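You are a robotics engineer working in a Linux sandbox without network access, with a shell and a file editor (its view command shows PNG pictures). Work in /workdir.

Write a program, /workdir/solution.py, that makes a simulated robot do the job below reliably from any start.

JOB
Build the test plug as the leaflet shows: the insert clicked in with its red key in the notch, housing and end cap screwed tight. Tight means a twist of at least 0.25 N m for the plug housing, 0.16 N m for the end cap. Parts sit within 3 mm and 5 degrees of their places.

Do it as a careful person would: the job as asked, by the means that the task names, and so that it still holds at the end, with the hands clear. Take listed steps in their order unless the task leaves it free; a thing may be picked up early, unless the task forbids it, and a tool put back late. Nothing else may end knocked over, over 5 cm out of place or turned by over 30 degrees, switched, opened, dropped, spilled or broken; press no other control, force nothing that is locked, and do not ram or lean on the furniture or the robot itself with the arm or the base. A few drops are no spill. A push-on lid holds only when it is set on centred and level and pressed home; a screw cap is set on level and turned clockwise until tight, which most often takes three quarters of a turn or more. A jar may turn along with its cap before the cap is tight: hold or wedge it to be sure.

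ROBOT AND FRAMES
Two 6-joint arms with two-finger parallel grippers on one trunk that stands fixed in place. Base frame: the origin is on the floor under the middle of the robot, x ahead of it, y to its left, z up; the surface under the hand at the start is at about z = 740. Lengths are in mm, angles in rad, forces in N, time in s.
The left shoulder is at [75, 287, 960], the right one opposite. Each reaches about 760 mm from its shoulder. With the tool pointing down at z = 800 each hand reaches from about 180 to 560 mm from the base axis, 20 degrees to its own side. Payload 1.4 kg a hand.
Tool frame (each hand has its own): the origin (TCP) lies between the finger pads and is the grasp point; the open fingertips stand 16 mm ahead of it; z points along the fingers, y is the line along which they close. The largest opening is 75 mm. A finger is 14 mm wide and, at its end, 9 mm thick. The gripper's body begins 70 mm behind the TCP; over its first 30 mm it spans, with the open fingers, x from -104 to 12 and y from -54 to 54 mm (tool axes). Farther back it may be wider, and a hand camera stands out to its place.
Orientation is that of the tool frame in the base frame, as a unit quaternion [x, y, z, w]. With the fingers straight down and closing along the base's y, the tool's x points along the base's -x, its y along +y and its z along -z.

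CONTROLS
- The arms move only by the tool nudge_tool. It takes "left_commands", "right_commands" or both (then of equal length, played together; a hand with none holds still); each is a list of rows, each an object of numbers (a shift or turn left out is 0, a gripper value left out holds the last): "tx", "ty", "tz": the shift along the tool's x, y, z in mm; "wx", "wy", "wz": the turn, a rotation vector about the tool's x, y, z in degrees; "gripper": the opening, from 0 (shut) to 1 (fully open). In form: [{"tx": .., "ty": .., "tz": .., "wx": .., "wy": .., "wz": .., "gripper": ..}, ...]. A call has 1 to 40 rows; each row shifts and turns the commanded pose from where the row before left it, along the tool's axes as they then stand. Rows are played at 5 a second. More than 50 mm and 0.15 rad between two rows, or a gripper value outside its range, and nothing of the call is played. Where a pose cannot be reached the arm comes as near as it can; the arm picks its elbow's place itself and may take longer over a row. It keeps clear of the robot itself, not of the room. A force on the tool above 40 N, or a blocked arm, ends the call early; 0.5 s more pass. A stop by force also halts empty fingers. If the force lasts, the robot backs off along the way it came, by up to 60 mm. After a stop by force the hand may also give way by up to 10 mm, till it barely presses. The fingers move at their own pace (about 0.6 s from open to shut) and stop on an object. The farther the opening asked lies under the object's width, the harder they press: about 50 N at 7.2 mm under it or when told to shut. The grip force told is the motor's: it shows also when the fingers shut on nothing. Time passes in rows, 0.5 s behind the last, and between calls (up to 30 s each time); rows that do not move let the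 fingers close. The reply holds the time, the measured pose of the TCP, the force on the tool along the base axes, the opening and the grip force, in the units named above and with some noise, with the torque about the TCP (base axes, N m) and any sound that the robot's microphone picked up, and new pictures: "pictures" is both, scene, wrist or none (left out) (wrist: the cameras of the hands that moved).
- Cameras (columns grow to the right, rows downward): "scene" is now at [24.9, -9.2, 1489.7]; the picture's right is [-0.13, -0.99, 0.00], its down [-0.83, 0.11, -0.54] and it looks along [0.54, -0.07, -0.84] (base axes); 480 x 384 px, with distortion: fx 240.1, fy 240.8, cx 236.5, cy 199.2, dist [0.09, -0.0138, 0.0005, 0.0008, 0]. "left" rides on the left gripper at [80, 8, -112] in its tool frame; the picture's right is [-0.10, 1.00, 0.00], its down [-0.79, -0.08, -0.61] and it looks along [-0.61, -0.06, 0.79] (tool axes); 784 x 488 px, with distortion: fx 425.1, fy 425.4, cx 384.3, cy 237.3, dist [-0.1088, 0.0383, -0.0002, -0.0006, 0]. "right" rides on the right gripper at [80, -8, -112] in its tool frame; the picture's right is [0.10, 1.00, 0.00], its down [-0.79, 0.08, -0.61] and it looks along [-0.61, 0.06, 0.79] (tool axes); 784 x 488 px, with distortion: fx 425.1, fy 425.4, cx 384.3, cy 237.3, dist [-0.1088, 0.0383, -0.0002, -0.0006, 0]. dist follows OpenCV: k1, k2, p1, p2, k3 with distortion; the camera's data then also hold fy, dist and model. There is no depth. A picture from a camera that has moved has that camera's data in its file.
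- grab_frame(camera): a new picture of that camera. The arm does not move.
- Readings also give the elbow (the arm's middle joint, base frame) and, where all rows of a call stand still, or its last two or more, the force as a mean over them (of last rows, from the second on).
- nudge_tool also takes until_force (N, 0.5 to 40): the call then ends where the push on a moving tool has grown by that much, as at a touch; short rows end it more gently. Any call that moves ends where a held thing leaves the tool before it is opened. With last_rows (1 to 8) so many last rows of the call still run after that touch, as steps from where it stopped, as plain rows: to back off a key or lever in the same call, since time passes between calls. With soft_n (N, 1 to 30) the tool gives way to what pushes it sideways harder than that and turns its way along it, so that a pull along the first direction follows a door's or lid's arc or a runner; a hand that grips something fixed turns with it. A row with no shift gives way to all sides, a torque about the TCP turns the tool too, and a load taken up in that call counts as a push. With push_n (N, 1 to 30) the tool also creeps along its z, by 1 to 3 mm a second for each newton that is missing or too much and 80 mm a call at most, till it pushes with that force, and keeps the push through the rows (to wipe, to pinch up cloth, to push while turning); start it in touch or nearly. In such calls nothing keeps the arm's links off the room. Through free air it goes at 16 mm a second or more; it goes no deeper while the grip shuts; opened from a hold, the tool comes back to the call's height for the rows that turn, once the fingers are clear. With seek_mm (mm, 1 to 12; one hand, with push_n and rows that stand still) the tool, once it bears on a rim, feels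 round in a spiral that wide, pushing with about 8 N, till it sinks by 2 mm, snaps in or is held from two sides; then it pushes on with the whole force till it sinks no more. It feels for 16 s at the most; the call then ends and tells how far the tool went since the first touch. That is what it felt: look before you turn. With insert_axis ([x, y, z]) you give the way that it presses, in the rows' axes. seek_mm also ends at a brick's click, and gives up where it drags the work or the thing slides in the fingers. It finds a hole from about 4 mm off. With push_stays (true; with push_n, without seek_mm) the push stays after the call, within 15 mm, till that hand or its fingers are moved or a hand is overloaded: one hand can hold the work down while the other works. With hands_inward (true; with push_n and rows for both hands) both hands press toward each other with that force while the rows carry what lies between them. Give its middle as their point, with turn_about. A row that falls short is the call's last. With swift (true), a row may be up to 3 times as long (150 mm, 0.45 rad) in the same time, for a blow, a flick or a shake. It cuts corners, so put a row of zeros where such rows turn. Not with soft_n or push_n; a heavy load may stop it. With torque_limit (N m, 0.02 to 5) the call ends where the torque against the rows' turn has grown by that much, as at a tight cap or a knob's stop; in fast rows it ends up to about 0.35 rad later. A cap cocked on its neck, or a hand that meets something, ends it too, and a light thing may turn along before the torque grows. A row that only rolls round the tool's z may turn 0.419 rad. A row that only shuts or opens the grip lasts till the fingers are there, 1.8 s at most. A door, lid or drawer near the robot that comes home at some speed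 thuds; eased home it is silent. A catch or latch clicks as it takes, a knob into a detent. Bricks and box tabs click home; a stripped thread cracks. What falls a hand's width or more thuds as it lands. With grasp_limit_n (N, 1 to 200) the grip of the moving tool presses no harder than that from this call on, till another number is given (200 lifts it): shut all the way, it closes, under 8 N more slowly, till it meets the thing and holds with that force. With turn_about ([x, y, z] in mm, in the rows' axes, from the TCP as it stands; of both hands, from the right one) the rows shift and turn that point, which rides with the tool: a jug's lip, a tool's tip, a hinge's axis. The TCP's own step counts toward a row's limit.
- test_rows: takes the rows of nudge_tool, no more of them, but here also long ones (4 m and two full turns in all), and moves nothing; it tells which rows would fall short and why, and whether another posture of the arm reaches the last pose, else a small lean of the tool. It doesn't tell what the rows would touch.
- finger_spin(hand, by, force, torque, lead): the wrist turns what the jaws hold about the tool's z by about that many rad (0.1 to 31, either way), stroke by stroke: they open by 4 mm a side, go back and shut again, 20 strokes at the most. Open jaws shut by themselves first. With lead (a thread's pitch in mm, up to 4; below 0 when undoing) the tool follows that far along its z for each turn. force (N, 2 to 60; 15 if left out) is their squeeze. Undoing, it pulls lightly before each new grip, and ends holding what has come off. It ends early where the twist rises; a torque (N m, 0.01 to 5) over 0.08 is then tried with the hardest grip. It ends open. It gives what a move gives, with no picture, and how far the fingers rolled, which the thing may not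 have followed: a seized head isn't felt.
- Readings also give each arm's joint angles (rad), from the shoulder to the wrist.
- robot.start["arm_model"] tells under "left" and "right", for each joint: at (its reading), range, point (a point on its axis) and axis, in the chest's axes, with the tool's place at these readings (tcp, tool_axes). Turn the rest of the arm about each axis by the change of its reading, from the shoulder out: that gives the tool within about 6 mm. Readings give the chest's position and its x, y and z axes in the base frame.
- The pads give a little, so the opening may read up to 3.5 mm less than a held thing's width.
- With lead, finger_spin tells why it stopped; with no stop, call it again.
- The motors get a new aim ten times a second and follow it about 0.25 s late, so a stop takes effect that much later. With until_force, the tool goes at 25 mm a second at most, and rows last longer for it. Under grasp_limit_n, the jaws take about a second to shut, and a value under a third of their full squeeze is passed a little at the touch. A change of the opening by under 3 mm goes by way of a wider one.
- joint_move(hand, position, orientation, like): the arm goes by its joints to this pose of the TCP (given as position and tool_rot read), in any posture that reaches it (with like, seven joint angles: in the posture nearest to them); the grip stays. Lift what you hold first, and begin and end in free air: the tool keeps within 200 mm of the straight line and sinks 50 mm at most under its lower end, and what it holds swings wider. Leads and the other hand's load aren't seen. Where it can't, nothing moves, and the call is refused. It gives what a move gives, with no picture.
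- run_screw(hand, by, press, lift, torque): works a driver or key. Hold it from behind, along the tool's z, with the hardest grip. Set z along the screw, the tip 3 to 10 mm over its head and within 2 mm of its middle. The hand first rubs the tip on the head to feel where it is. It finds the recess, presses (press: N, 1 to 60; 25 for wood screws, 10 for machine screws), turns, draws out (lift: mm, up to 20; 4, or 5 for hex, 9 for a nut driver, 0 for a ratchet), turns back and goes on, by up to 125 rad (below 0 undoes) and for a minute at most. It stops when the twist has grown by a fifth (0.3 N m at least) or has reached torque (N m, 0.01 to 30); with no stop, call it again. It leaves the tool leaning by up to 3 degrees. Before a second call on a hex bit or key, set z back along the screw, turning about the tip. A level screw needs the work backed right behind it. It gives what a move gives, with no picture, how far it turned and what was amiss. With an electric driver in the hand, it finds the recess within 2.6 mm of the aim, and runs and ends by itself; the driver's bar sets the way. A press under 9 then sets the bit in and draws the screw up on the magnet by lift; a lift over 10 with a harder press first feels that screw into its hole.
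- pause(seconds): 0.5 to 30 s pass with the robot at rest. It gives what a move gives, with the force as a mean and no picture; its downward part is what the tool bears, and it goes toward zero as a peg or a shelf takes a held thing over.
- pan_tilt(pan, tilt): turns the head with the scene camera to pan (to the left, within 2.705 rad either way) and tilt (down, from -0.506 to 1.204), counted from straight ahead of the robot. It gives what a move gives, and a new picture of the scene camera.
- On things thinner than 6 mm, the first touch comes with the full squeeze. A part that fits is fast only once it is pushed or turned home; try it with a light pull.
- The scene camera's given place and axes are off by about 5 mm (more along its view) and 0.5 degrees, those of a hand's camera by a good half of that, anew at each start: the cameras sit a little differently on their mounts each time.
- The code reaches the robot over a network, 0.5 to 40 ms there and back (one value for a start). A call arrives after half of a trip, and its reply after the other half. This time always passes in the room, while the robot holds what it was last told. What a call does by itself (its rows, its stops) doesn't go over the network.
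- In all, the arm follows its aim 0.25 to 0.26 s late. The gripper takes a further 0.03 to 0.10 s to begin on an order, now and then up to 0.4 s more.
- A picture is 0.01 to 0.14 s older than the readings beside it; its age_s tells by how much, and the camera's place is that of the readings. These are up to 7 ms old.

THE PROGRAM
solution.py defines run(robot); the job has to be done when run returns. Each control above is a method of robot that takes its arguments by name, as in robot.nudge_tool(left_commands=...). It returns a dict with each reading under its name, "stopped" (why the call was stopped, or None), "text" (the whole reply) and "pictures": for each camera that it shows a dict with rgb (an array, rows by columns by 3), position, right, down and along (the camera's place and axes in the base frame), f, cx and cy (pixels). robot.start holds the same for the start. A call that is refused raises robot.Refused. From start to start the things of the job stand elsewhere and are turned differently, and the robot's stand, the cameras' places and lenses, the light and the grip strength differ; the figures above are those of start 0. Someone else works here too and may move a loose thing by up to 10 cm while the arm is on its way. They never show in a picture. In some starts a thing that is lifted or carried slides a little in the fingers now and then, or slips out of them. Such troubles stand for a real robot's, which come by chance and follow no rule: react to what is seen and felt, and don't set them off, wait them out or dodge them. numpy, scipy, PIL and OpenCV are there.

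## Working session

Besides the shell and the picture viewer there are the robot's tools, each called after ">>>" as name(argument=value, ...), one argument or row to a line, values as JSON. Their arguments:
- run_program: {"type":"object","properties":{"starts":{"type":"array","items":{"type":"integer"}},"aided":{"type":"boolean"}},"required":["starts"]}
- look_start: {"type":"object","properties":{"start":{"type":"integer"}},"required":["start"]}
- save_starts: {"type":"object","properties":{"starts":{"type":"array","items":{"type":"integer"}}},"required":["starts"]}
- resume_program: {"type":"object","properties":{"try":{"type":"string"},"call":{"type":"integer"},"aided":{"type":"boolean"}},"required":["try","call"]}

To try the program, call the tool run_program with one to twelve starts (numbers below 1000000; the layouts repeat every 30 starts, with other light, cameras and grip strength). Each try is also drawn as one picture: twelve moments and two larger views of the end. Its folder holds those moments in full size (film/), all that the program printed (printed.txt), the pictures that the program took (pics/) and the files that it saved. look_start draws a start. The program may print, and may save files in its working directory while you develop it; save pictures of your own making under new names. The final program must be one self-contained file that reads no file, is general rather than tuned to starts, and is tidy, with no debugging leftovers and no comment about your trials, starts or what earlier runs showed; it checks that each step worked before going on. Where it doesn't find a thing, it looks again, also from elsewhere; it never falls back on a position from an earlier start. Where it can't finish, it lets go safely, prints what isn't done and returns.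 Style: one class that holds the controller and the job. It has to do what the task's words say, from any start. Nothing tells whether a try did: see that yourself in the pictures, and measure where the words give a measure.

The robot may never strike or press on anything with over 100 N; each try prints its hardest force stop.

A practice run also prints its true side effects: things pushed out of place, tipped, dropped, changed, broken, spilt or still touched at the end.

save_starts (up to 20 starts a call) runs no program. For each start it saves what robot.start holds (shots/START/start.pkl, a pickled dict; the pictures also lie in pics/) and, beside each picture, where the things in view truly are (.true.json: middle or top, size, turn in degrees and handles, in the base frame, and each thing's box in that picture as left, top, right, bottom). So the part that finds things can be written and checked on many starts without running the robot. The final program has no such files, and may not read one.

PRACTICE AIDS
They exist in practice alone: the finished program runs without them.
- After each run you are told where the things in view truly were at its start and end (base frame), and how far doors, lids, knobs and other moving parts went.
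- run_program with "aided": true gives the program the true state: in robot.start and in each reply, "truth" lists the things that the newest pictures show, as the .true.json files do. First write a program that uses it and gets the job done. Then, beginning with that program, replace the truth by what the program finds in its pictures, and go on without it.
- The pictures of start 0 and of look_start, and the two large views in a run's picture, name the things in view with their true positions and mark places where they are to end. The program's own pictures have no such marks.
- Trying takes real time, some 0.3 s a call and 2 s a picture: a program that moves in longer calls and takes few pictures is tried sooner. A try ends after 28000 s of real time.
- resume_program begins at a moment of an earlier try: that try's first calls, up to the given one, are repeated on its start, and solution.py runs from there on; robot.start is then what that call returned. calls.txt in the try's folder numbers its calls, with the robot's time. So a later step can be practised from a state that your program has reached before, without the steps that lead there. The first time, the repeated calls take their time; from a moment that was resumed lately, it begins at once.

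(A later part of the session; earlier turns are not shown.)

```bash
cd /workdir; cat dev/vis.py
```

```text
from types import SimpleNamespace

import cv2
import numpy as np
from scipy.ndimage import gaussian_filter1d
from scipy.optimize import least_squares
from scipy.spatial.transform import Rotation

UP = np.array([0.0, 0.0, 1.0])

# Colour mixes (of red, green, blue) that are higher inside an edge than outside it.
ANY = (0.0, 0.0, 0.0)
BRIGHT = (0.33, 0.34, 0.33)
DARK = (-0.33, -0.34, -0.33)
BLUE = (-1.0, 0.0, 1.0)
NOT_BLUE = (1.0, 0.0, -1.0)
ORANGE = (1.0, 0.0, -1.0)
GREEN = (-0.7, 1.4, -0.7)
RED = (1.0, -1.0, 0.0)


def frame(position=(0, 0, 0), rotvec=(0, 0, 0)):
    """A pose as a 4 x 4 matrix; arrays of positions or turns give an array of poses."""
    position, rotvec = np.broadcast_arrays(np.asarray(position, float), np.asarray(rotvec, float))
    pose = np.zeros(position.shape[:-1] + (4, 4))
    pose[..., :3, :3] = Rotation.from_rotvec(np.array(rotvec).reshape(-1, 3)).as_matrix().reshape(pose[..., :3, :3].shape)
    pose[..., :3, 3], pose[..., 3, 3] = position, 1
    return pose


def frame_of_axes(position, axes):
    return frame(position, Rotation.from_matrix(np.array(axes, float).T).as_rotvec())


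def inverse(pose):
    out = np.array(pose)
    out[..., :3, :3] = np.swapaxes(pose[..., :3, :3], -1, -2)
    out[..., :3, 3:] = -out[..., :3, :3] @ pose[..., :3, 3:]
    return out


def apply(pose, points):
    points = np.asarray(points, float) @ np.swapaxes(pose[..., :3, :3], -1, -2)
    return points + (pose[:3, 3] if pose.ndim == 2 else pose[..., None, :3, 3])


def turn_of(pose):
    return Rotation.from_matrix(pose[..., :3, :3].reshape(-1, 3, 3)).as_rotvec().reshape(pose.shape[:-2] + (3,))


def gap_between(start, end):
    """Shift and turn, along the base axes, from one pose to another."""
    return np.concatenate([end[..., :3, 3] - start[..., :3, 3], turn_of(end @ inverse(start))], axis=-1)


def unit(vectors):
    vectors = np.asarray(vectors, float)
    return vectors / np.maximum(np.linalg.norm(vectors, axis=-1, keepdims=True), 1e-9)


def make_view(picture):
    """A picture with its colour cast and brightness evened out, and its camera's data."""
    rgb = picture["rgb"].astype(np.float32)
    sample = rgb[::4, ::4].reshape(-1, 3)
    level = sample.mean(axis=1)
    white = np.median(sample[(level >= np.percentile(level, 60)) & (level <= np.percentile(level, 90))], axis=0)
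    pose = frame_of_axes(picture["position"], [picture[axis] for axis in ("right", "down", "along")])
    return SimpleNamespace(rgb=rgb * (200.0 / np.maximum(white, 20.0)).astype(np.float32), pose=pose,
                           focal=np.array([picture["f"], picture.get("fy", picture["f"])]),
                           centre=np.array([picture["cx"], picture["cy"]]),
                           dist=np.array(picture.get("dist", np.zeros(5)), float),
                           hidden=np.zeros(rgb.shape[:2], np.uint8))


def project(view, points):
    """Pixels of points that are given in the camera's axes."""
    depth = np.maximum(points[..., 2], 1.0)
    x, y = np.clip(points[..., 0] / depth, -1.5, 1.5), np.clip(points[..., 1] / depth, -1.5, 1.5)
    k1, k2, p1, p2, k3 = view.dist
    r = x * x + y * y
    gain = 1 + r * (k1 + r * (k2 + r * k3))
    bent = np.stack([x * gain + 2 * p1 * x * y + p2 * (r + 2 * x * x),
                     y * gain + p1 * (r + 2 * y * y) + 2 * p2 * x * y], axis=-1)
    return bent * view.focal + view.centre


def rays(view, pixels):
    """Directions of pixels in the camera's axes."""
    pixels = np.asarray(pixels, float)
    out = np.concatenate([(pixels - view.centre) / view.focal, np.ones(pixels.shape[:-1] + (1,))], axis=-1)
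    for _ in range(10):
        out[..., :2] += (pixels - project(view, out)) / view.focal
    return out


def sample(image, pixels, border=0, order=cv2.INTER_LINEAR):
    flat = pixels.reshape(-1, 2).astype(np.float32)
    pad = -len(flat) % 1024
    grid = np.pad(flat, ((0, pad), (0, 0))).reshape(-1, 1024, 2)
    out = cv2.remap(image, grid, None, order, borderMode=cv2.BORDER_CONSTANT, borderValue=(border,) * 4)
    return out.reshape((-1,) + image.shape[2:])[:len(flat)].reshape(pixels.shape[:-1] + image.shape[2:])


# An outline is an array with one row for each edge point:
# place (3), direction along the edge (3), direction out of it (3), colour mix (3), weight (1).

def edge_rows(points, along, outward, colour, weight):
    rows = np.empty((len(points), 13))
    rows[:, 0:3], rows[:, 3:6], rows[:, 6:9], rows[:, 9:12], rows[:, 12] = points, along, outward, colour, weight
    return rows


def line_edge(start, end, outward, colour, weight=1.0, spacing=2.5):
    start, end = np.array(start, float), np.array(end, float)
    count = max(2, int(np.linalg.norm(end - start) / spacing))
    share = (np.arange(count)[:, None] + 0.5) / count
    return edge_rows(start + share * (end - start), unit(end - start), outward, colour, weight)


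def box_edge(x0, x1, y0, y1, z, colour, weight=1.0, trim=1.5):
    return np.vstack([line_edge((x0, y0 + trim, z), (x0, y1 - trim, z), (-1, 0, 0), colour, weight),
                      line_edge((x1, y0 + trim, z), (x1, y1 - trim, z), (1, 0, 0), colour, weight),
                      line_edge((x0 + trim, y0, z), (x1 - trim, y0, z), (0, -1, 0), colour, weight),
                      line_edge((x0 + trim, y1, z), (x1 - trim, y1, z), (0, 1, 0), colour, weight)])


def circle_edge(radius, z, colour, weight=1.0, count=40, centre=(0, 0)):
    angle = (np.arange(count) + 0.5) * 2 * np.pi / count
    out = np.stack([np.cos(angle), np.sin(angle), 0 * angle], axis=1)
    return edge_rows(out * radius + (*centre, z), np.cross(UP, out), out, colour, weight)


def flank_edge(eye, low, high, colour, weight=1.0):
    """The two sides of a cone between (radius, z) pairs, as seen from the eye."""
    slope = (high[0] - low[0]) / (high[1] - low[1])
    cosine = (low[0] + slope * (eye[2] - low[1])) / max(np.hypot(eye[0], eye[1]), 1e-6)
    if abs(cosine) > 0.95:
        return np.empty((0, 13))
    sides = []
    for sign in (-1, 1):
        angle = np.arctan2(eye[1], eye[0]) + sign * np.arccos(cosine)
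        out = np.array([np.cos(angle), np.sin(angle), 0.0])
        sides.append(line_edge(out * low[0] + low[1] * UP, out * high[0] + high[1] * UP, out, colour, weight, 2.0))
    return np.vstack(sides)


def facing(rows, eye):
    """Above 0 where the edge's outer side is turned toward the eye."""
    return np.sum(rows[:, 6:9] * unit((eye - rows[:, :3]) * (1, 1, 0)), axis=1)


def in_sight(rows, eye, solid):
    """The rows that the thing itself does not cover."""
    steps = np.cumsum(np.linspace(0.8, 3.5, 36))[:, None, None]
    return rows[~solid(rows[:, :3] + steps * unit(eye - rows[:, :3])).any(axis=0)]


def pixels_of(view, points):
    return project(view, apply(inverse(view.pose), points))


def on_picture(view, pose, rows):
    """Pixels and outward normals of outline rows, for a thing at this pose."""
    pixels, ahead, outside = (pixels_of(view, apply(pose, rows[:, :3] + 0.1 * step)) for step in (0, rows[:, 3:6], rows[:, 6:9]))
    normal = unit(ahead - pixels)[:, ::-1] * (1, -1)
    return pixels, normal * np.where(np.sum(normal * (outside - pixels), axis=1) < 0, -1, 1)[:, None]


def contrast(slope, colours):
    """How much a change of colour along the outward normal looks like the edge that is sought."""
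    signed = -np.sum(slope * colours, axis=-1)
    plain = np.sqrt(np.mean(slope ** 2, axis=-1))
    return np.where(np.any(colours != 0, axis=-1), np.maximum(signed, 0), plain)


def scan_edges(view, pose, rows, centre, reach):
    """Scans the picture across an outline, in half pixels.

    For each row and offset: the strength of the edge that lies there, its exact offset, and whether the place is covered.
    The jacobian tells how the rows move in the picture as the thing shifts, and turns about a centre.
    """
    pixels, normals = on_picture(view, pose, rows)
    offsets = np.arange(-2 * np.ceil(reach) - 5, 2 * np.ceil(reach) + 5.1) / 2
    across = pixels[:, None] + offsets[None, :, None] * normals[:, None]
    along = normals[:, None, ::-1] * (1, -1)
    profile = sum(sample(view.rgb, across + step * along, order=cv2.INTER_CUBIC) for step in (-1.5, 0, 1.5)) / 3
    sharp = np.sqrt(np.mean(gaussian_filter1d(profile, 1.3, axis=1, order=1) ** 2, axis=-1))
    strength = np.minimum(2 * sharp, contrast(5 * gaussian_filter1d(profile, 2.5, axis=1, order=1), rows[:, None, 9:12]))
    strength[:, :4] = strength[:, -4:] = 0
    covered = cv2.dilate(sample(view.hidden, across, 1, cv2.INTER_NEAREST), np.ones((1, 7), np.uint8)) > 0
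    before, after = np.roll(sharp, 1, 1), np.roll(sharp, -1, 1)
    shift = np.clip(0.5 * (before - after) / np.minimum(before - 2 * sharp + after, -1e-6), -0.5, 0.5)
    points = apply(pose, rows[:, :3])
    moves = [np.broadcast_to(axis, points.shape) for axis in np.eye(3)] + [np.cross(axis, points - centre) for axis in np.eye(3)]
    jacobian = np.sum((pixels_of(view, points + 1e-4 * np.array(moves)) - pixels) * normals, axis=-1).T / 1e-4
    return SimpleNamespace(offsets=offsets, strength=strength * ((sharp >= before) & (sharp > after) & ~covered),
                           exact=offsets + shift / 2, covered=covered, jacobian=jacobian, weight=rows[:, 12])


def turned_shape(profile, colour):
    """A turned part. Its profile goes round the section, outside upward: (radius, z, crease colour, weight)."""
    corners = np.array([row[:2] for row in profile], float)
    section = np.zeros((400, 160), np.uint8)
    cv2.fillPoly(section, [np.round((corners + (1, 1)) * 64).astype(np.int32)], 1, shift=4)
    section = cv2.erode(section, np.ones((3, 3), np.uint8)) > 0

    def solid(points):
        column = np.clip(4 * np.hypot(points[..., 0], points[..., 1]) + 4.5, 0, 159).astype(int)
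        return section[np.clip(4 * points[..., 2] + 4.5, 0, 399).astype(int), column]

    return SimpleNamespace(profile=profile, corners=corners, colour=colour, solid=solid,
                           radius=corners[:, 0].max(), height=corners[:, 1].max())


def turned_rows(shape, eye):
    """All circles and flanks of a turned part, with the direction in which each points out of the material."""
    rows, bisectors = [], []
    sides = np.roll(shape.corners, -1, axis=0) - shape.corners
    normals = unit(sides[:, ::-1] * (1, -1))
    for i, (radius, z, colour, weight) in enumerate(shape.profile):
        if weight > 0:
            rows.append(circle_edge(radius, z, colour, weight))
            bisector = unit(normals[i] + normals[i - 1])
            bisectors.append(rows[-1][:, 6:9] * bisector[0] + UP * bisector[1])
        if radius > 0 and sides[i, 1] > 3:
            rows.append(flank_edge(eye, shape.corners[i], shape.corners[i] + sides[i], ANY))
            bisectors.append(rows[-1][:, 6:9])
    return np.vstack(rows), np.vstack(bisectors)


def turned_outline(shape, eye):
    rows, bisectors = turned_rows(shape, eye)
    toward = unit(eye - rows[:, :3])
    steps = np.cumsum(np.linspace(0.6, 3.0, 36))[:, None, None]
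    seen = ~shape.solid(rows[:, :3] + steps * toward).any(axis=0)
    free = ~shape.solid(rows[:, :3] + 0.5 * bisectors - steps * toward).any(axis=0)
    rows[free, 6:9], rows[free, 9:12], rows[free, 12] = bisectors[free], shape.colour, 1.3
    return rows[seen]


def slopes(view, blur):
    smooth = cv2.GaussianBlur(view.rgb, (0, 0), blur)
    clear = (cv2.dilate(view.hidden, np.ones((5, 5), np.uint8)) == 0)[..., None] * np.float32(blur / 8)
    return cv2.Sobel(smooth, -1, 1, 0) * clear, cv2.Sobel(smooth, -1, 0, 1) * clear


def match_shifts(view, pose, rows, shifts, gradient):
    """How well the outline matches the picture when the thing is moved by each of the shifts."""
    _, normals = on_picture(view, pose, rows)
    pixels = pixels_of(view, apply(pose, rows[:, :3]) + shifts[:, None])
    right, down = (sample(image, pixels) for image in gradient)
    nx, ny = (normals[:, i, None].astype(np.float32) for i in (0, 1))
    colours = rows[:, 9:12].astype(np.float32)
    strength = np.maximum(contrast(right * nx + down * ny, colours)
                          - np.sqrt(np.mean((down * nx - right * ny) ** 2, axis=-1)), 0)
    return strength / (strength + 5) @ rows[:, 12] / rows[:, 12].sum()


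def peaks(ratings, places, count, apart):
    """The indices of the best ratings whose places lie apart."""
    found, ratings = [], ratings.copy()
    for _ in range(count):
        found.append(ratings.argmax())
        ratings[np.linalg.norm(places - places[found[-1]], axis=1) < apart] = -np.inf
    return sorted(set(found), key=found.index)


def boldest_step(scan, gap, stiffness, reach):
    """Tries a swarm of steps, and returns the one that lays most of the outline on edges."""
    random, jacobian, bins = np.random.default_rng(0), np.float32(scan.jacobian), len(scan.offsets)
    found = np.float32(np.where(scan.covered, 0.4, scan.strength / (scan.strength + 4)) * scan.weight[:, None])
    motion = jacobian.T @ (jacobian * scan.weight[:, None]) / scan.weight.sum()
    steps, first = np.zeros((1, 6)), np.arange(len(found)) * bins
    for count, spread, width in ((10000, 0.25 * reach, 1.5), (40, 0.6, 1.2), (40, 0.4, 1.0), (40, 0.25, 0.9)):
        gain = np.max([np.roll(found, shift, axis=1) * np.float32(np.exp(-0.125 * (shift / width) ** 2))
                       for shift in range(-6, 7)], axis=0)
        scatter = np.linalg.cholesky(np.linalg.inv(motion / spread ** 2 + np.diag(stiffness)))
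        steps = steps[:, None] + (random.normal(size=(len(steps), count, 6)) * (np.arange(count) > 0)[:, None]) @ scatter.T
        index = np.clip(np.float32(2 * steps) @ jacobian.T + np.float32(bins / 2), 0, bins - 1).astype(np.int32)
        merit = 0.4 * gain.take(index + first).sum(axis=-1) - 0.5 * (steps - gap) ** 2 @ stiffness
        best = np.argsort(-merit[0])[:48] if len(steps) == 1 else np.arange(len(steps)) * count + merit.argmax(axis=1)
        steps, merit = steps.reshape(-1, 6)[best], merit.ravel()[best]
    return steps[merit.argmax()]


def nearest_step(scan, gap, stiffness, reach):
    """The step that lays the outline on the nearest edges, how much of it then lies on them, and how much is in view."""
    merit = scan.strength / (scan.strength + 8) * np.exp(-0.5 * (scan.offsets / (0.7 * reach)) ** 2)
    best = np.arange(len(merit)), merit.argmax(axis=1)
    offset, strength, jacobian = scan.exact[best], scan.strength[best], scan.jacobian
    shown, step = scan.weight * ~scan.covered[:, len(scan.offsets) // 2], np.zeros(6)
    for _ in range(3):
        weight = (shown * strength / (strength + 5) / max(0.7, 0.4 * reach) ** 2
                  / (1 + ((offset - jacobian @ step) / (0.4 * reach)) ** 2) ** 2)
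        step = np.linalg.solve(jacobian.T @ (jacobian * weight[:, None]) + np.diag(stiffness),
                               jacobian.T @ (weight * offset) + stiffness * gap)
    found = strength / (strength + 2) * np.exp(-0.5 * ((offset - jacobian @ step) / 0.9) ** 2)
    return step, shown @ found / max(shown.sum(), 1e-6), shown.sum() / scan.weight.sum()


def fit(view, outline, pose, prior, sigma, height=0, reaches=(10, 5, 2, 1.5, 1.5)):
    """Moves a thing's pose till its outline lies on the picture's edges.

    sigma tells how far the point at a height on its axis may shift, and the thing turn, from prior (base axes).
    The result holds the pose, the share of the outline that was found, and the share that was in view.
    """
    pivot, stiffness = frame(height * UP), 1 / np.array(sigma, float) ** 2
    for reach in reaches:
        centre = apply(pose, height * UP)
        scan = scan_edges(view, pose, outline(apply(inverse(pose), view.pose[:3, 3])), centre, reach)
        gap = gap_between(pose @ pivot, prior @ pivot)
        if reach > 4:
            step = boldest_step(scan, gap, stiffness, reach)
        else:
            step, score, seen = nearest_step(scan, gap, stiffness, reach)
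        pose = frame(centre + step[:3], step[3:]) @ frame(-centre) @ pose
    return SimpleNamespace(pose=pose, score=score, share=seen, merit=score * min(1, 0.5 + seen) - 0.01 * gap ** 2 @ stiffness)


def snap(view, outline, pose, span, sigma, height=0, starts=2):
    """Seeks a thing within span (mm) of a pose across the line of sight, and fits it there."""
    sight = unit(apply(pose, height * UP) - view.pose[:3, 3])
    across = unit(np.cross(sight, view.pose[:3, 1]))
    step = max(1.0, span / 12)
    steps = np.arange(-span, span + 0.1, step)
    shifts = grid_of(steps, steps, [0]) @ np.array([across, np.cross(sight, across), sight])
    stiffness = 1 / np.array(sigma[:3], float) ** 2
    shifts -= np.outer(shifts @ (stiffness * sight) / (stiffness @ sight ** 2), sight)
    ratings = match_shifts(view, pose, outline(apply(inverse(pose), view.pose[:3, 3])), shifts, slopes(view, 1.5 + step))
    return max((fit(view, outline, frame(shifts[index]) @ pose, pose, sigma, height)
                for index in peaks(ratings, shifts, starts, 3.5)), key=lambda result: result.merit)


FINGER_TIP, FINGER_HEEL, FINGER_ROOT = (5.2, 0.15, 16.0), (-5.3, 0.1, 15.8), (-43.8, 0.4, -27.7)
FINGER_NAIL, FINGER_KNEE = (6.2, 2.6, 16.0), (6.0, 7.7, -11.6)


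def finger_points(points, side, opening):
    return (np.array(points) + (0, opening / 2, 0)) * (1, side, 1)


def finger_outline(opening):
    rows = []
    for side in (-1, 1):
        tip, heel, root, nail, knee = finger_points(
            [FINGER_TIP, FINGER_HEEL, FINGER_ROOT, FINGER_NAIL, FINGER_KNEE], side, opening)
        for start, end, first, last, count, outward in ((tip, heel, 0.2, 0.8, 4, (0, -side, 0)),
                                                        (heel, root, 0.05, 0.4, 10, (0, -side, 0)),
                                                        (nail, knee, 0.1, 0.9, 16, (0, side, 0)),
                                                        (tip, nail, 0.3, 0.7, 3, (1, 0, 0))):
            points = start + np.linspace(first, last, count)[:, None] * (end - start)
            rows.append(edge_rows(points, unit(end - start), outward, DARK, 1.0))
    return np.vstack(rows)


def grid_of(xs, ys, zs):
    return np.stack(np.meshgrid(xs, ys, zs), axis=-1).reshape(-1, 3)


def find_mount(view, mount, opening):
    """The hand camera's true place in the tool's axes, from where the fingertips stand in its picture."""
    rows, tool = finger_outline(opening), view.pose @ inverse(mount)
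    shifts = grid_of(np.arange(-9, 9.1, 0.5), np.arange(-9, 9.1, 0.5), np.arange(-9, 9.1, 3)) @ view.pose[:3, :3].T
    first = frame(shifts[match_shifts(view, tool, rows, shifts, slopes(view, 1.5)).argmax()]) @ tool
    result = fit(view, lambda eye: rows, first, tool, (3, 3, 3, 0.005, 0.005, 0.005), reaches=(4, 3, 2, 1.5, 1.5))
    return inverse(result.pose) @ view.pose


def hide(view, points, margin):
    """Marks the convex hull of points (camera's axes) as covered."""
    hull = cv2.convexHull(np.round(project(view, points)).astype(np.int32))
    cv2.fillConvexPoly(view.hidden, hull, 1)
    cv2.polylines(view.hidden, [hull], True, 1, 2 * margin + 1)


def hide_gripper(view, mount, opening):
    for side in (-1, 1):
        for points in ([FINGER_TIP, FINGER_HEEL, FINGER_NAIL, FINGER_KNEE, FINGER_ROOT],
                       [FINGER_KNEE, FINGER_ROOT, (8, 25, -53), (8, 25, -70), (-60, 0, -60), (6, 0, -70)]):
            hide(view, apply(inverse(mount), finger_points(points, side, opening)), 2)
    hide(view, apply(inverse(mount), grid_of((9, -40), (-62, 62), (-59, -72))), 2)


# The fixture's frame: the origin on the plug's axis at the foot of the plate, x toward the label and the notch.
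FOOT, PLATE, BLOCK, FLANGE, RIM = 2.8, 8.0, 32.3, 59.1, 72.4

SHAPES = {
    "insert": turned_shape([(-1, 0, ANY, 0), (12.96, 0, ANY, 0.5), (12.96, 37.6, ANY, 0.5), (9.2, 37.6, ANY, 0.3),
                            (9.2, 42.6, ANY, 0.5), (-1, 42.6, ANY, 0)], BLUE),
    "sleeve": turned_shape([(9.53, 0, DARK, 0.4), (12.57, 0, ANY, 0.5), (12.57, 21.0, ANY, 0.5), (9.53, 21.0, DARK, 0.8)], ANY),
    "housing": turned_shape([(17, 0, ANY, 0), (21, 0, ANY, 0.5), (21, 31.7, ANY, 0), (17, 49.2, ANY, 1), (12.08, 49.2, ANY, 0),
                             (12.08, 61.4, ANY, 1), (8.93, 61.4, ANY, 1.5), (8.93, 46, ANY, 0)], ANY),
    "cap": turned_shape([(12.5, 0, ANY, 1), (16.9, 0, ANY, 0.5), (16.9, 15.2, ANY, 0.3), (15.05, 19.4, ANY, 0.7),
                         (-1, 19.4, ANY, 0), (-1, 15, ANY, 0), (12.5, 15, ANY, 0)], ORANGE),
}
SEATS = {"ring": 59.1, "insert": 50.2, "sleeve": 87.7, "housing": 63.7, "cap": 112.8}


def ring_outline(eye):
    middle = circle_edge(19.03, 2.05, GREEN)
    across = unit(np.cross(middle[:, 3:6], eye - middle[:, :3]))
    return np.vstack([edge_rows(middle[:, :3] + side * 2.14 * across, middle[:, 3:6], side * across, GREEN, 1.0)
                      for side in (-1, 1)])


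def outline_of(name):
    return ring_outline if name == "ring" else lambda eye: turned_outline(SHAPES[name], eye)


def in_fixture(points, built):
    """Whether points lie in the fixture, or in a part that is built on it (built is a dict of their heights)."""
    radius, z = np.hypot(points[..., 0], points[..., 1]), points[..., 2]
    inside = (np.abs(points[..., 0]) < 30.3) & (np.abs(points[..., 1]) < 37) & (z < BLOCK - 0.4)
    inside |= (radius < 21) & (z < FLANGE - 0.3) | (radius < 16.6) & (radius > 13.6) & (z < RIM - 0.3)
    for name in SHAPES.keys() & built.keys():
        inside |= SHAPES[name].solid(points - built[name] * UP)
    return inside


def fixture_outline(eye, built):
    """The edges of the fixture and of the parts that are built on it."""
    top = box_edge(-50, 50, -65, 65, PLATE, BLUE, 1, 4)
    block = box_edge(-29.8, 29.8, -35.9, 35.9, BLOCK, NOT_BLUE, 0.7, 2)
    rows = [top[facing(top, eye) < 0], block[facing(block, eye) < 0], box_edge(34.0, 46.3, -28.2, 28.2, 9.5, BRIGHT)]
    rows += [circle_edge(1.77, 13.1, DARK, 1.5, 8, (x, y)) for x in (-38.1, 38.1) for y in (-53.15, 53.15)]
    rows += [line_edge((22, side * 2.5, BLOCK), (28.5, side * 2.5, BLOCK), (0, side, 0), RED, 1, 1.5) for side in (-1, 1)]
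    if "insert" not in built:
        rows += [circle_edge(13.25, RIM, DARK), circle_edge(16.8, RIM, ANY, 0.3)]
    for name in (name for name in SHAPES if name in built):
        part = turned_outline(SHAPES[name], eye - built[name] * UP)
        part[:, 2] += built[name]
        rows.append(part[part[:, 2] > RIM + 0.5])
    return in_sight(np.vstack(rows), eye, lambda points: in_fixture(points, built))


def outline_at_fixture(name, pose):
    """A part's outline, without what the fixture covers of it at this pose in the fixture's frame."""
    def solid(points):
        points = apply(pose, points)
        return in_fixture(points, {}) if name == "ring" else (points[..., 2] < RIM + 1) & (name == "insert")

    return lambda eye: in_sight(outline_of(name)(eye), eye, solid)
```

```bash
cd /workdir; cat dev/arm.py dev/near.py dev/room.py dev/full.py dev/sm.py dev/plant4.py
```

```text
from vis import *


def make_arm(model, chest):
    used = [i for i, axis in enumerate(model["axis"]) if np.any(axis)]
    low, high = np.array(model["range"])[used].T
    return SimpleNamespace(used=used, zero=np.array(model["at"])[used], low=low, high=high, errors=np.zeros(6),
                           points=apply(chest, np.array(model["point"])[used]),
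                           axes=unit(np.array(model["axis"])[used] @ chest[:3, :3].T),
                           tool=chest @ frame_of_axes(model["tcp"], model["tool_axes"]))


def chain(arm, joints):
    """For rows of joint angles: the tool's poses, the joints' places, and how the tool moves with each joint."""
    pose, places, axes = np.tile(np.eye(4), (len(joints), 1, 1)), [], []
    for point, axis, angle in zip(arm.points, arm.axes, (joints - arm.zero).T):
        places.append(pose[:, :3, :3] @ point + pose[:, :3, 3])
        axes.append(pose[:, :3, :3] @ axis)
        turn = frame(rotvec=angle[:, None] * axis)
        turn[:, :3, 3] = point - turn[:, :3, :3] @ point
        pose = pose @ turn
    pose, places, axes = pose @ arm.tool, np.stack(places, axis=1), np.stack(axes, axis=1)
    return pose, places, np.concatenate([np.cross(axes, pose[:, None, :3, 3] - places), axes], axis=2)


def bearing(vectors):
    return np.arctan2(vectors[..., 1], vectors[..., 0])


def solve(arm, poses, seed=None, margin=0.06):
    """True joint angles for an array of tool poses, and which poses they reach within the joints' ranges."""
    joints = np.zeros((len(poses), 6)) + ((0, 0.4, 1.7, 0.9, 1.57, 0) if seed is None else seed)
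    if seed is None:
        swing = bearing(poses[:, :3, 3] - arm.points[0]) - bearing(arm.points[3] - arm.points[0])
        joints[:, 0] = arm.zero[0] + arm.axes[0, 2] * ((swing + np.pi) % (2 * np.pi) - np.pi)
    scale, missed = np.array([1, 1, 1, 200, 200, 200.0]), np.ones(len(poses), bool)
    for _ in range(24):
        index = np.flatnonzero(missed)
        if not len(index):
            break
        tools, _, motion = chain(arm, joints[index])
        gap, motion = gap_between(tools, poses[index]) * scale, motion * scale
        step = np.linalg.solve(motion @ np.swapaxes(motion, 1, 2) + 100 * np.eye(6), motion @ gap[..., None])[..., 0]
        step /= np.maximum(np.abs(step).max(axis=1, keepdims=True) / 0.5, 1)
        joints[index] = np.clip(joints[index] + step, arm.low + arm.errors + margin, arm.high + arm.errors - margin)
        missed[index] = np.linalg.norm(gap, axis=1) > 0.1
    return joints, ~missed
from scene import *


def find_spin(view, pose):
    """Turns the insert's pose about its axis till the key and the wire loops lie on their colours."""
    maps, arc = colour_maps(view), np.linspace(-0.3, np.pi + 0.3, 11)
    loop = np.stack([5 + 0 * arc, 3 * np.cos(arc), 45.5 + 3 * np.sin(arc)], axis=1)
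    yellow, black, white = (apply(frame(rotvec=np.radians(angle) * UP), loop) for angle in (-30, 90, 210))
    key = np.vstack([grid_of([13.3], (-0.8, 0, 0.8), range(25, 38, 2)), grid_of((14, 15.5), (-1.2, 1.2), (17, 20, 22.5))])
    poses = pose @ frame(rotvec=np.radians(np.arange(0, 360, 0.5))[:, None] * UP)
    eyes, rating = (inverse(poses) @ view.pose)[:, :3, 3], 0
    for image, points, weight in ((share(maps.red, 0, 0.7), key, 2 * share(unit(eyes * (1, 1, 0))[:, 0], -0.5, -0.1)),
                                  (share(maps.orange - np.abs(maps.red), 0.05, 0.5), yellow, 1),
                                  (share(maps.blue, 0.6, 0.1), np.vstack([black, white]), 0.7)):
        image = cv2.GaussianBlur(image * (view.hidden == 0), (0, 0), 1.3)
        rating = rating + weight * sample(image, pixels_of(view, apply(poses, points))).mean(axis=1)
    return poses[rating.argmax()]


def resting_poses(name):
    """The ways in which a part can rest, in groups: standing, leaning on a low edge, lying, upside down."""
    radius, height = SIZES[name]
    leans = [(0, 1), (0.28, 8)] + [(np.pi / 2, 24)] * (name != "ring") + [(np.pi, 1)] * (name in ("cap", "housing"))
    return [frame(UP * (radius * np.sin(lean) + height / 2 * abs(np.cos(lean))), np.arange(count)[:, None] * 2 * np.pi / count * UP)
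            @ frame(rotvec=(0, lean, 0)) @ frame(-height / 2 * UP) for lean, count in leans]


def refit(view, name, pose, span, shift, rise, lean, fixture=None):
    """Fits a part near a pose that is known to within a shift and a rise (mm), and a lean (rad)."""
    outline = outline_of(name) if fixture is None else outline_at_fixture(name, inverse(fixture) @ pose)
    result = snap(view, outline, pose, span, (shift, shift, rise, lean, lean, lean), SIZES[name][1] / 2, 1 + int(span > 4))
    if name == "insert":
        result.pose = find_spin(view, result.pose)
    return result


def recognise(view, name, place, span):
    """The best fit of a part that rests, in any way, within span (mm) of a place on the bench."""
    outline, blurred, sharp = outline_of(name), slopes(view, 4), slopes(view, 2)
    steps, fine_steps = np.arange(-span, span + 0.1, 3.0), np.arange(-1.5, 1.6, 1.5)
    coarse, fine, fits = grid_of(steps, steps, [0]), grid_of(fine_steps, fine_steps, [0]), []
    for group in resting_poses(name):
        found = []
        for pose in frame(place) @ group:
            rows = outline(apply(inverse(pose), view.pose[:3, 3]))
            ratings = match_shifts(view, pose, rows[::2], coarse, blurred)
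            for index in peaks(ratings, coarse, 4, 6):
                ratings = match_shifts(view, pose, rows, coarse[index] + fine, sharp)
                found.append((ratings.max(), frame(coarse[index] + fine[ratings.argmax()]) @ pose))
        for _, pose in sorted(found, key=lambda pair: -pair[0])[:3]:
            fits.append(fit(view, outline, pose, pose, (10, 10, 4, 0.1, 0.1, 0.1), SIZES[name][1] / 2))
            fits[-1].merit *= 1 if fits[-1].pose[2, 2] > 0.8 else 0.87
        if max(result.merit for result in fits) > 0.74 and len(fits) > 3 and name != "cap":
            break
    best = max(fits, key=lambda result: result.merit)
    if name == "insert":
        best.pose = find_spin(view, best.pose)
    return best
from near import *

DOWN = np.diag([-1.0, 1.0, -1.0, 1.0])
AZIMUTHS = np.radians(np.arange(0, 360, 15))
TILTS = np.radians((np.arange(0, 360, 5) + 180) % 360 - 180)


def pointing(azimuth, tilt):
    """The tool with its camera looking along the azimuth, and its fingers tilted that way from straight down."""
    azimuth, tilt = (np.asarray(angle, float)[..., None] for angle in (azimuth, tilt))
    return frame(rotvec=azimuth * UP) @ frame(rotvec=tilt * (0, -1, 0)) @ DOWN


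def raised(pose, height):
    return frame(np.asarray(height, float)[..., None] * UP) @ pose


def block(pose, x, y, low, high, radius=0.0):
    """An obstacle: a box of half widths x and y, grown sideways by a radius."""
    return inverse(pose @ frame((0, 0, (low + high) / 2))), np.array([x, y, (high - low) / 2]), radius


def clearance(points, obstacles):
    """The distance of each point from the nearest obstacle."""
    nearest = np.full(points.shape[:-1], 1e3, np.float32)
    for to_local, half, radius in obstacles:
        x, y, z = np.moveaxis(np.abs(points @ np.float32(to_local[:3, :3].T) + np.float32(to_local[:3, 3])) - np.float32(half), -1, 0)
        side = np.hypot(np.maximum(x, 0), np.maximum(y, 0)) + np.minimum(np.maximum(x, y), 0) - np.float32(radius)
        nearest = np.minimum(nearest, np.hypot(np.maximum(side, 0), np.maximum(z, 0)) + np.minimum(np.maximum(side, z), 0))
    return nearest


def hand_balls(opening):
    """Balls (x, y, z, radius) in the tool's axes that fill the fingers, the gripper's body and the camera."""
    finger = [(5.2, 0, 16, 0), (-5.3, 0, 16, 0), (6, 3, 16, 0), (-5, 3, 16, 0), (6, 5, 2, 0), (-8, 5, 2, 1), (-17, 1, 3, 1),
              (6, 8, -12, 1), (-12, 8, -12, 2), (-30, 2, -12, 2), (9, 12, -30, 3), (-18, 12, -30, 3), (-45, 4, -29, 3),
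              (13, 18, -52, 5), (-20, 18, -52, 5), (-62, 8, -50, 5)]
    fingers = [(x, side * (y + opening / 2), z, radius) for x, y, z, radius in finger for side in (-1, 1)]
    body = [(x, y, -80, 14) for x in (-94, -70, -46, -22, 2) for y in (-44, -15, 15, 44)]
    camera = [(80, -8, -112, 15), (80, 8, -112, 15), (55, 0, -116, 18), (28, 0, -120, 20)]
    return np.array(fingers + body + camera + [(-44, 0, -125, 58), (-44, 0, -170, 55)], float)
from dbg import *
from ctl import *
from shape import draw
np.set_printoptions(precision=1,suppress=True,linewidth=170)
def lean(P): return np.degrees(P[:2,2])
class Dev(PlugBuilder):
    last=None;line_=''
    def trace(s,tag,view,x,outline=None):
        n=s.robot.n
        if view is not None:
            if view.rgb is not s.last: s.last=view.rgb;s.im=None
            if outline: fits=[(x.pose,outline)];s.line_+=' f%.2f/%.2f'%(x.score,x.share)
            else:
                fits=[(r.pose,outline_of(k)) for k,r in x.items()]
                if tag=='held': s.line_+=''.join(' h%.2f/%.2f'%(r.score,r.share) for r in x.values())
                else:
                    log(n,tag,s.hand[0],*['%s %.2f/%.2f %s %s'%(k[0],r.score,r.share,r.pose[:3,3],lean(r.pose)) for k,r in x.items()],s.line_);s.line_=''
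            for P,ol in fits: s.im=draw(view,P,ol(apply(inverse(P),view.pose[:3,3])),s.im,2)
            if s.im is not None: cv2.imwrite('ov%03d.jpg'%n,s.im[::-1,::-1,::-1],[cv2.IMWRITE_JPEG_QUALITY,80])
        elif tag=='measure':
            log(n,'   at',x[:3,3],lean(x),'spin %.1f'%np.degrees(bearing(x[:3,0])) if s.held and s.held.name=='insert' else '',s.line_,'G',s.held.pose[:3,3] if s.held else '');s.line_=''
        elif tag=='plan': log(n,tag,x[0],'%.1f'%x[1],x[2],'az %.0f tilt %.0f'%x[3:5],'' if x[5] is None else ('PUT',x[5][:3,3]))
        else: log(n,tag,*(np.round(a,2).tolist() if isinstance(a,(float,np.floating,list)) else a for a in (x if isinstance(x,tuple) else (x,))))
    def look(s,hand):
        v=super().look(hand);arm=s.arms[hand]
        with open('meta.pkl','ab') as f: pickle.dump(dict(n=s.robot.n,h=hand,cam=v.pose,mount=arm.mount,w=s.opening(hand),held=s.held and dict(vars(s.held)),fixture=s.bench.fixture,built=dict(s.built),truth=s.robot.truth,known=dict(s.known)),f)
        return v
    def keep(s,tag):
        d={k:v for k,v in vars(s).items() if k not in('robot','last','im','reading')};pickle.dump((s.robot.n,d),open(f'state_{tag}.pkl','wb'))
    def install(s,name):
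        log('==',name,'call',s.robot.n,'t %.0f'%s.reading['t'],'setbacks',s.setbacks)
        if not s.setbacks: s.keep(name)
        super().install(name)
    def screw(s,name):
        s.keep(name+'_screw');log('== screw call',s.robot.n,'t %.0f'%s.reading['t']);super().screw(name)
def run(robot):
    t=time.time();b=Dev(Spy(robot))
    try: b.build()
    except Exception: log(traceback.format_exc());print('CRASH')
    log('END t %.0f real %.0f'%(b.reading['t'],time.time()-t))
def resumed(robot,run_dir,tag):
    n,d=pickle.load(open(f'/workdir/runs/{run_dir}/state_{tag}.pkl','rb'));b=Dev.__new__(Dev);vars(b).update(d);b.robot=Spy(robot,n);b.reading=robot.start;return b
"""sm.py run... : short summary of logs"""
import sys,glob,re
for pat in sys.argv[1:]:
  for d in sorted(glob.glob(f'/workdir/runs/{pat}*')):
    try: L=open(d+'/out.txt').read().split('\n')
    except OSError: continue
    out=[];n=ex=0
    def flush():
        global n,ex
        if n or ex: out.append('(ex%d at%d)'%(ex,n))
        n=ex=0
    for l in L:
        w=l.split()+['']*4
        if w[0]=='==':
            flush();out.append('| '+(w[1]+'@'+w[3]))
        elif w[1]=='at': n+=1
        elif w[1]=='examine': ex+=1
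        elif w[1]=='plan' and 'PUT' in l: out.append('PUT')
        elif w[1]=='ERROR': flush();out.append('\n     ERR@'+w[0]+' '+' '.join(w[2:])[:90].strip())
        elif w[0]=='!' and not re.search('snap|torque grew',l): out.append('\n     !'+l[4:110])
        elif w[0]=='END': flush();out.append(l)
        elif w[0]=='Traceback': out.append('TRACEBACK')
    print(d.split('/')[-1],*out)
from full import *
def rows_of(P):
    st=inverse(P[:-1])@P[1:]
    return [dict(zip(("tx","ty","tz","wx","wy","wz"),r.tolist())) for r in np.hstack([st[:,:3,3],np.degrees(turn_of(st))])]
def run(robot):
    b=Dev(Spy(robot));h='right';b.park('left');arm=b.arms[h];rng=np.random.default_rng(1);D=[]
    for pos,az in (((430,-78,880),5.0),((330,0,880),2.0)):
        G=frame(pos)@pointing(az,0);q=solve(arm,G[None])[0][0];b.follow(h,[q],rest=3)
        for name,ratio,top,tail in (('fast',1,5,0),('r.7',.7,5,9),('r.8',.8,4,13),('slow',1,1,0)):
            q=b.joints(h);C=b.tool(h);G=C.copy();E=[];senses=None
            for k in range(7):
                goal=frame(rng.uniform(-1.5,1.5,3))@G
                (above,there),_=solve(arm,raised(goal,[12,0]),q,.01);senses=np.where(there>above,1,-1) if senses is None else senses
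                back=there-senses*np.maximum(senses*(there-above),SLOP*1.3)
                n=max(2,int(12/top));w=np.r_[np.ones(n if not tail else 1),ratio**np.arange(1,tail+1)];u=np.cumsum(w)/w.sum()
                Q=np.vstack([np.linspace(q,back,4),np.linspace(back,above,3)[1:],above+u[:,None]*(there-above)])
                b.send(h,rows_of(chain(arm,Q)[0])+[{}]);q=there
                E.append(np.r_[gap_between(goal,b.tool(h))*(1,1,1,57,57,57),1000*(b.joints(h)-there)])
            E=np.array(E)[1:];print(pos[0],name,'mean',E.mean(0)[:3],'sd',np.round(E.std(0)[:6],2).tolist(),E.std(0)[6:]);D.append(E)
    pickle.dump(D,open('plant.pkl','wb'))
```

```bash
cd /workdir; cat dev/dbg.py; grep -v "torque\|turned" runs/039_start3/out.txt | cut -c1-170 | head -120
```

```text
"""development wrapper: logs calls, keeps pictures"""
import sys,pickle,time,os,traceback;sys.path.insert(0,'/workdir/dev')
import numpy as np
np.set_printoptions(precision=1,suppress=True,linewidth=170)
LOG=None
def log(*a):
    global LOG
    if LOG is None: LOG=open('out.txt','a')
    print(*a,file=LOG,flush=True)
NAMES={'sealing ring':'ring','spacer sleeve':'sleeve','contact insert':'insert','plug housing':'housing','end cap':'cap'}
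class Spy:
    def __init__(s,robot,n=0): s.r=robot;s.start=robot.start;s.Refused=robot.Refused;s.n=n;s.truth={};s.pic=None
    def __getattr__(s,name):
        f=getattr(s.r,name)
        def call(**kw):
            r=f(**kw);s.n+=1
            if name=='grab_frame': s.pic=r['pictures'][kw['camera']];s.truth={NAMES.get(t['name'],t['name']):t for t in r.get('truth',[])}
            else:
                x=[l for l in r['text'].split('\n') if not l.startswith(('t:','left_','right_','chest','head','left joints','right joints','stops so far'))]
                if x: log('   !',s.n,x)
            return r
        return call
== ring call 3 t 9 setbacks 0
12 examine housing l h 0.58/0.90 [290.3 -69.5 764.8] [39.8 40.9] s 0.74/1.00 [291.7 -70.4 741.4] [0.8 0.8]  f0.85/0.92 f0.86/1.00 f0.88/0.93
16 examine housing l h 0.80/1.00 [519.7  16.8 744. ] [-6.8  5.9] s 0.46/1.00 [525.5 -14.8 741.7] [ 0.4 -2.9] 
25 examine ring r r 0.75/1.00 [ 471.3 -122.   754.2] [-0.6  0.5]  f0.86/1.00 f0.81/0.99 f0.87/0.96
25 plan ring 0.0 right az 315 tilt 0 
27 pick ring r r 0.69/1.00 [ 471.  -121.9  754.2] [-0.7  0. ] 
29 pick ring r r 0.70/1.00 [ 470.4 -120.7  753.2] [-0.6  0.4] 
31 pick ring r r 0.64/1.00 [ 470.1 -120.8  754.1] [-0.2  0.3] 
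35    at [-0.9 -0.8 98. ] [5.2 5.3]   h0.86/0.84 f0.87/0.50 G [-0.  -0.3  8.5]
37    at [ 1.8 -2.  81.1] [0.5 0.2]   h0.84/0.84 f0.90/0.47 G [-0.1 -0.4  8.6]
39    at [ 0.3  1.2 74.8] [-0.6  0.1]   h0.79/0.84 f0.91/0.45 G [-0.3 -0.3  8.9]
41    at [ 0.3  0.6 78.8] [0.  0.2]   h0.81/0.84 f0.91/0.45 G [-0.3 -0.3  8.9]
43    at [ 0.1  0.  68.9] [ 0.3 -0.4]   h0.78/0.79 f0.91/0.46 G [-0.6 -0.3  9.2]
47 inspect r r 0.75/1.00 [359.8  -1.7 802.1] [0.  0.2]  f0.92/0.56
47    at [ 0.1 -0.2 59.2] [ 0.1 -0.2]   G 
== insert call 47 t 107 setbacks 0
51 examine insert r i 0.75/1.00 [505.1 -49.1 746.1] [ 0.1 -0.3] 
51 plan insert 2.0 right az 300 tilt 0 
53 pick insert r i 0.75/1.00 [503.7 -51.4 746.3] [-0.   0.5] 
55 pick insert r i 0.71/1.00 [505.  -50.8 746.4] [-0.3  0.4] 
57 pick insert r i 0.68/1.00 [504.1 -50.2 745.6] [-0.1  0.5] 
64    at [-0.8 -1.9 94.6] [0.6 0.3] spin 0.3  h0.61/0.69 f0.86/0.59 G [ 0.4 -0.2 41.5]
66    at [ 1.9 -1.7 81.9] [0.4 0.6] spin 0.6  h0.63/0.68 f0.86/0.59 G [ 0.4 -0.1 41.6]
68    at [-0.1  0.9 76.9] [-0.4  0.1] spin -0.1  h0.62/0.68 f0.88/0.54 G [ 0.3 -0.2 41.6]
70    at [-1.1  0.5 76.1] [-0.3 -0.3] spin 0.5  h0.68/0.68 f0.88/0.53 G [ 0.3 -0.  41.5]
72    at [ 0.3  1.  76.8] [ 0.3 -0.2] spin -0.2  h0.59/0.68 f0.88/0.53 G [ 0.3 -0.2 41.5]
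74    at [ 1.5 -0.7 79.3] [0.1 0.1] spin -0.6  h0.61/0.68 f0.87/0.57 G [ 0.3 -0.2 41.7]
76    at [-0.3 -0.7 55.8] [0.1 0.6] spin -0.6  h0.49/0.56 f0.88/0.52 G [ 0.4 -0.4 41.7]
78    at [-0.2 -0.5 50.6] [0.  0.5] spin -0.1  h0.50/0.58 f0.89/0.52 G [ 0.4 -0.3 41.6]
   ! 79 ['heard: snap']
83 inspect r i 0.66/1.00 [360.2  -2.  792.9] [-0.2 -0.1]  f0.89/0.54
83    at [-0.5 -0.3 50. ] [0.1 0.2]   G 
== sleeve call 83 t 168 setbacks 0
87 examine sleeve r h 0.60/0.88 [318.9 -54.  765. ] [-40.2  40.6] s 0.73/1.00 [288.9 -68.6 740.6] [-0.1  0.4] 
87 plan sleeve 0.0 left az 285 tilt 0 
90 pick sleeve l s 0.84/1.00 [290.7 -71.  742.9] [0.1 1. ] 
92 pick sleeve l s 0.78/1.00 [290.8 -70.1 742.8] [0.1 1. ] 
94 pick sleeve l s 0.75/1.00 [290.9 -71.4 744.2] [-0.1  1.2] 
100    at [  0.9   2.4 114. ] [ 0.6 -1.3]   h0.87/0.63 f0.86/0.73 G [ 1.  -0.  22.8]
102    at [ -1.4  -0.2 108.4] [ 0.7 -0.2]   h0.88/0.63 f0.87/0.68 G [ 1.  -0.  22.9]
104    at [ -0.6   0.1 103.2] [0.  0.1]   h0.85/0.62 f0.87/0.64 G [ 0.9 -0.1 23. ]
106    at [  0.9   0.1 100. ] [ 0.3 -0.1]   h0.86/0.62 f0.87/0.61 G [ 1.  -0.1 23. ]
108    at [ -1.    0.6 103. ] [-0.5  0.3]   h0.88/0.62 f0.85/0.65 G [ 0.9 -0.1 23. ]
110    at [  1.6  -0.6 100.3] [-0.1  0.1]   h0.87/0.62 f0.89/0.60 G [ 1. -0. 23.]
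112    at [ 0.  -0.6 88.6] [ 0.3 -0.2]   h0.82/0.63 f0.90/0.54 G [ 0.9 -0.1 23.2]
116 inspect l s 0.84/1.00 [360.4  -1.7 831.4] [0.5 0.7]  f0.91/0.58
116    at [-0.1 -0.8 88.5] [ 0.1 -0.9]   G 
== housing call 116 t 226 setbacks 0
120 examine housing l h 0.85/1.00 [518.8  15.3 743.8] [-6.8  5.9] 
120 plan housing 1.2 left az 75 tilt 0 
122 pick housing l h 0.79/1.00 [519.5  15.6 743. ] [-6.8  6.1] 
124 pick housing l h 0.72/1.00 [518.8  15.1 743.1] [-6.8  6.1] 
126 pick housing l h 0.73/1.00 [519.6  15.  744. ] [-6.9  6.2] 
134    at [ -1.8  -1.5 125.9] [0.8 0.2]   h0.82/0.78 f0.87/0.48 G [ 0.8 -0.2 33.2]
136    at [ -1.2   1.5 119.9] [0.7 0.3]   h0.83/0.78 f0.88/0.48 G [ 0.8 -0.2 33.2]
138    at [ -0.8  -0.3 116.1] [-0.2  0. ]   h0.82/0.78 f0.91/0.43 G [ 0.8 -0.2 33.2]
140    at [ 0.1 -0.3 70.3] [ 0.1 -0. ]   h0.84/0.78 f0.91/0.39 G [ 0.9 -0.1 33.2]
144 inspect l h 0.84/1.00 [360.3  -1.9 813.4] [0.1 0. ]  f0.91/0.39
144    at [-0.1 -0.5 70.5] [-0.1 -0.1]   G 
== screw call 144 t 274
144 stroke left (np.int64(0), np.int64(19), np.int64(0)) 15
189 inspect l h 0.79/1.00 [360.4  -1.9 807.4] [0.4 0.1]  f0.79/0.93 f0.89/0.34
189    at [-0.3 -0.3 64.5] [-0.2 -0.4]   G 
== cap call 189 t 409 setbacks 0
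193 examine cap r c 0.78/1.00 [ 378.7 -262.8  742.5] [ -7.8 -10.8] 
193 plan cap 0.3 right az 195 tilt 0 
195 pick cap r c 0.80/1.00 [ 380.6 -263.1  742.7] [ -8.7 -11.5] 
197 pick cap r c 0.78/1.00 [ 380.7 -262.8  742.2] [ -8.7 -11.3] 
199 pick cap r c 0.74/1.00 [ 380.4 -262.2  742.2] [ -8.1 -10.5] 
203    at [  0.7  -4.2 147.9] [0.3 1.6]   h0.82/0.56 f0.84/0.63 G [-1.4  0.  22.3]
205    at [  0.2   0.9 129.9] [ 1.2 -0.6]   h0.79/0.56 f0.89/0.50 G [-1.5 -0.1 22.4]
207    at [ -0.4   0.8 129.7] [-0.  -0.1]   h0.79/0.56 f0.90/0.49 G [-1.5 -0.1 22.5]
209    at [ -0.8   0.  130.4] [-0.1 -0.2]   h0.78/0.56 f0.89/0.50 G [-1.4 -0.1 22.3]
211    at [  0.6   0.6 129.6] [-0.2  0. ]   h0.81/0.56 f0.89/0.49 G [-1.5 -0.1 22.4]
213    at [ -1.2  -1.  130.7] [-0.   0.4]   h0.80/0.56 f0.89/0.51 G [-1.5  0.  22.4]
215    at [ -0.5  -0.3 116.8] [0.4 0.4]   h0.81/0.56 f0.90/0.46 G [-1.6 -0.1 22.5]
219 inspect r c 0.81/1.00 [359.7  -2.2 860.2] [-0.5  0.4]  f0.91/0.44
219    at [ -0.2   0.  117.3] [0.6 0. ]   G 
== screw call 219 t 460
219 stroke right (np.int64(1), np.int64(1), np.int64(0)) 15
256 inspect r c 0.82/1.00 [359.6  -2.1 856.1] [-0.1  0.4]  f0.81/0.94 f0.87/0.47
256    at [  0.    0.  113.3] [ 0.4 -0.2]   G 
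END t 570 real 490
```

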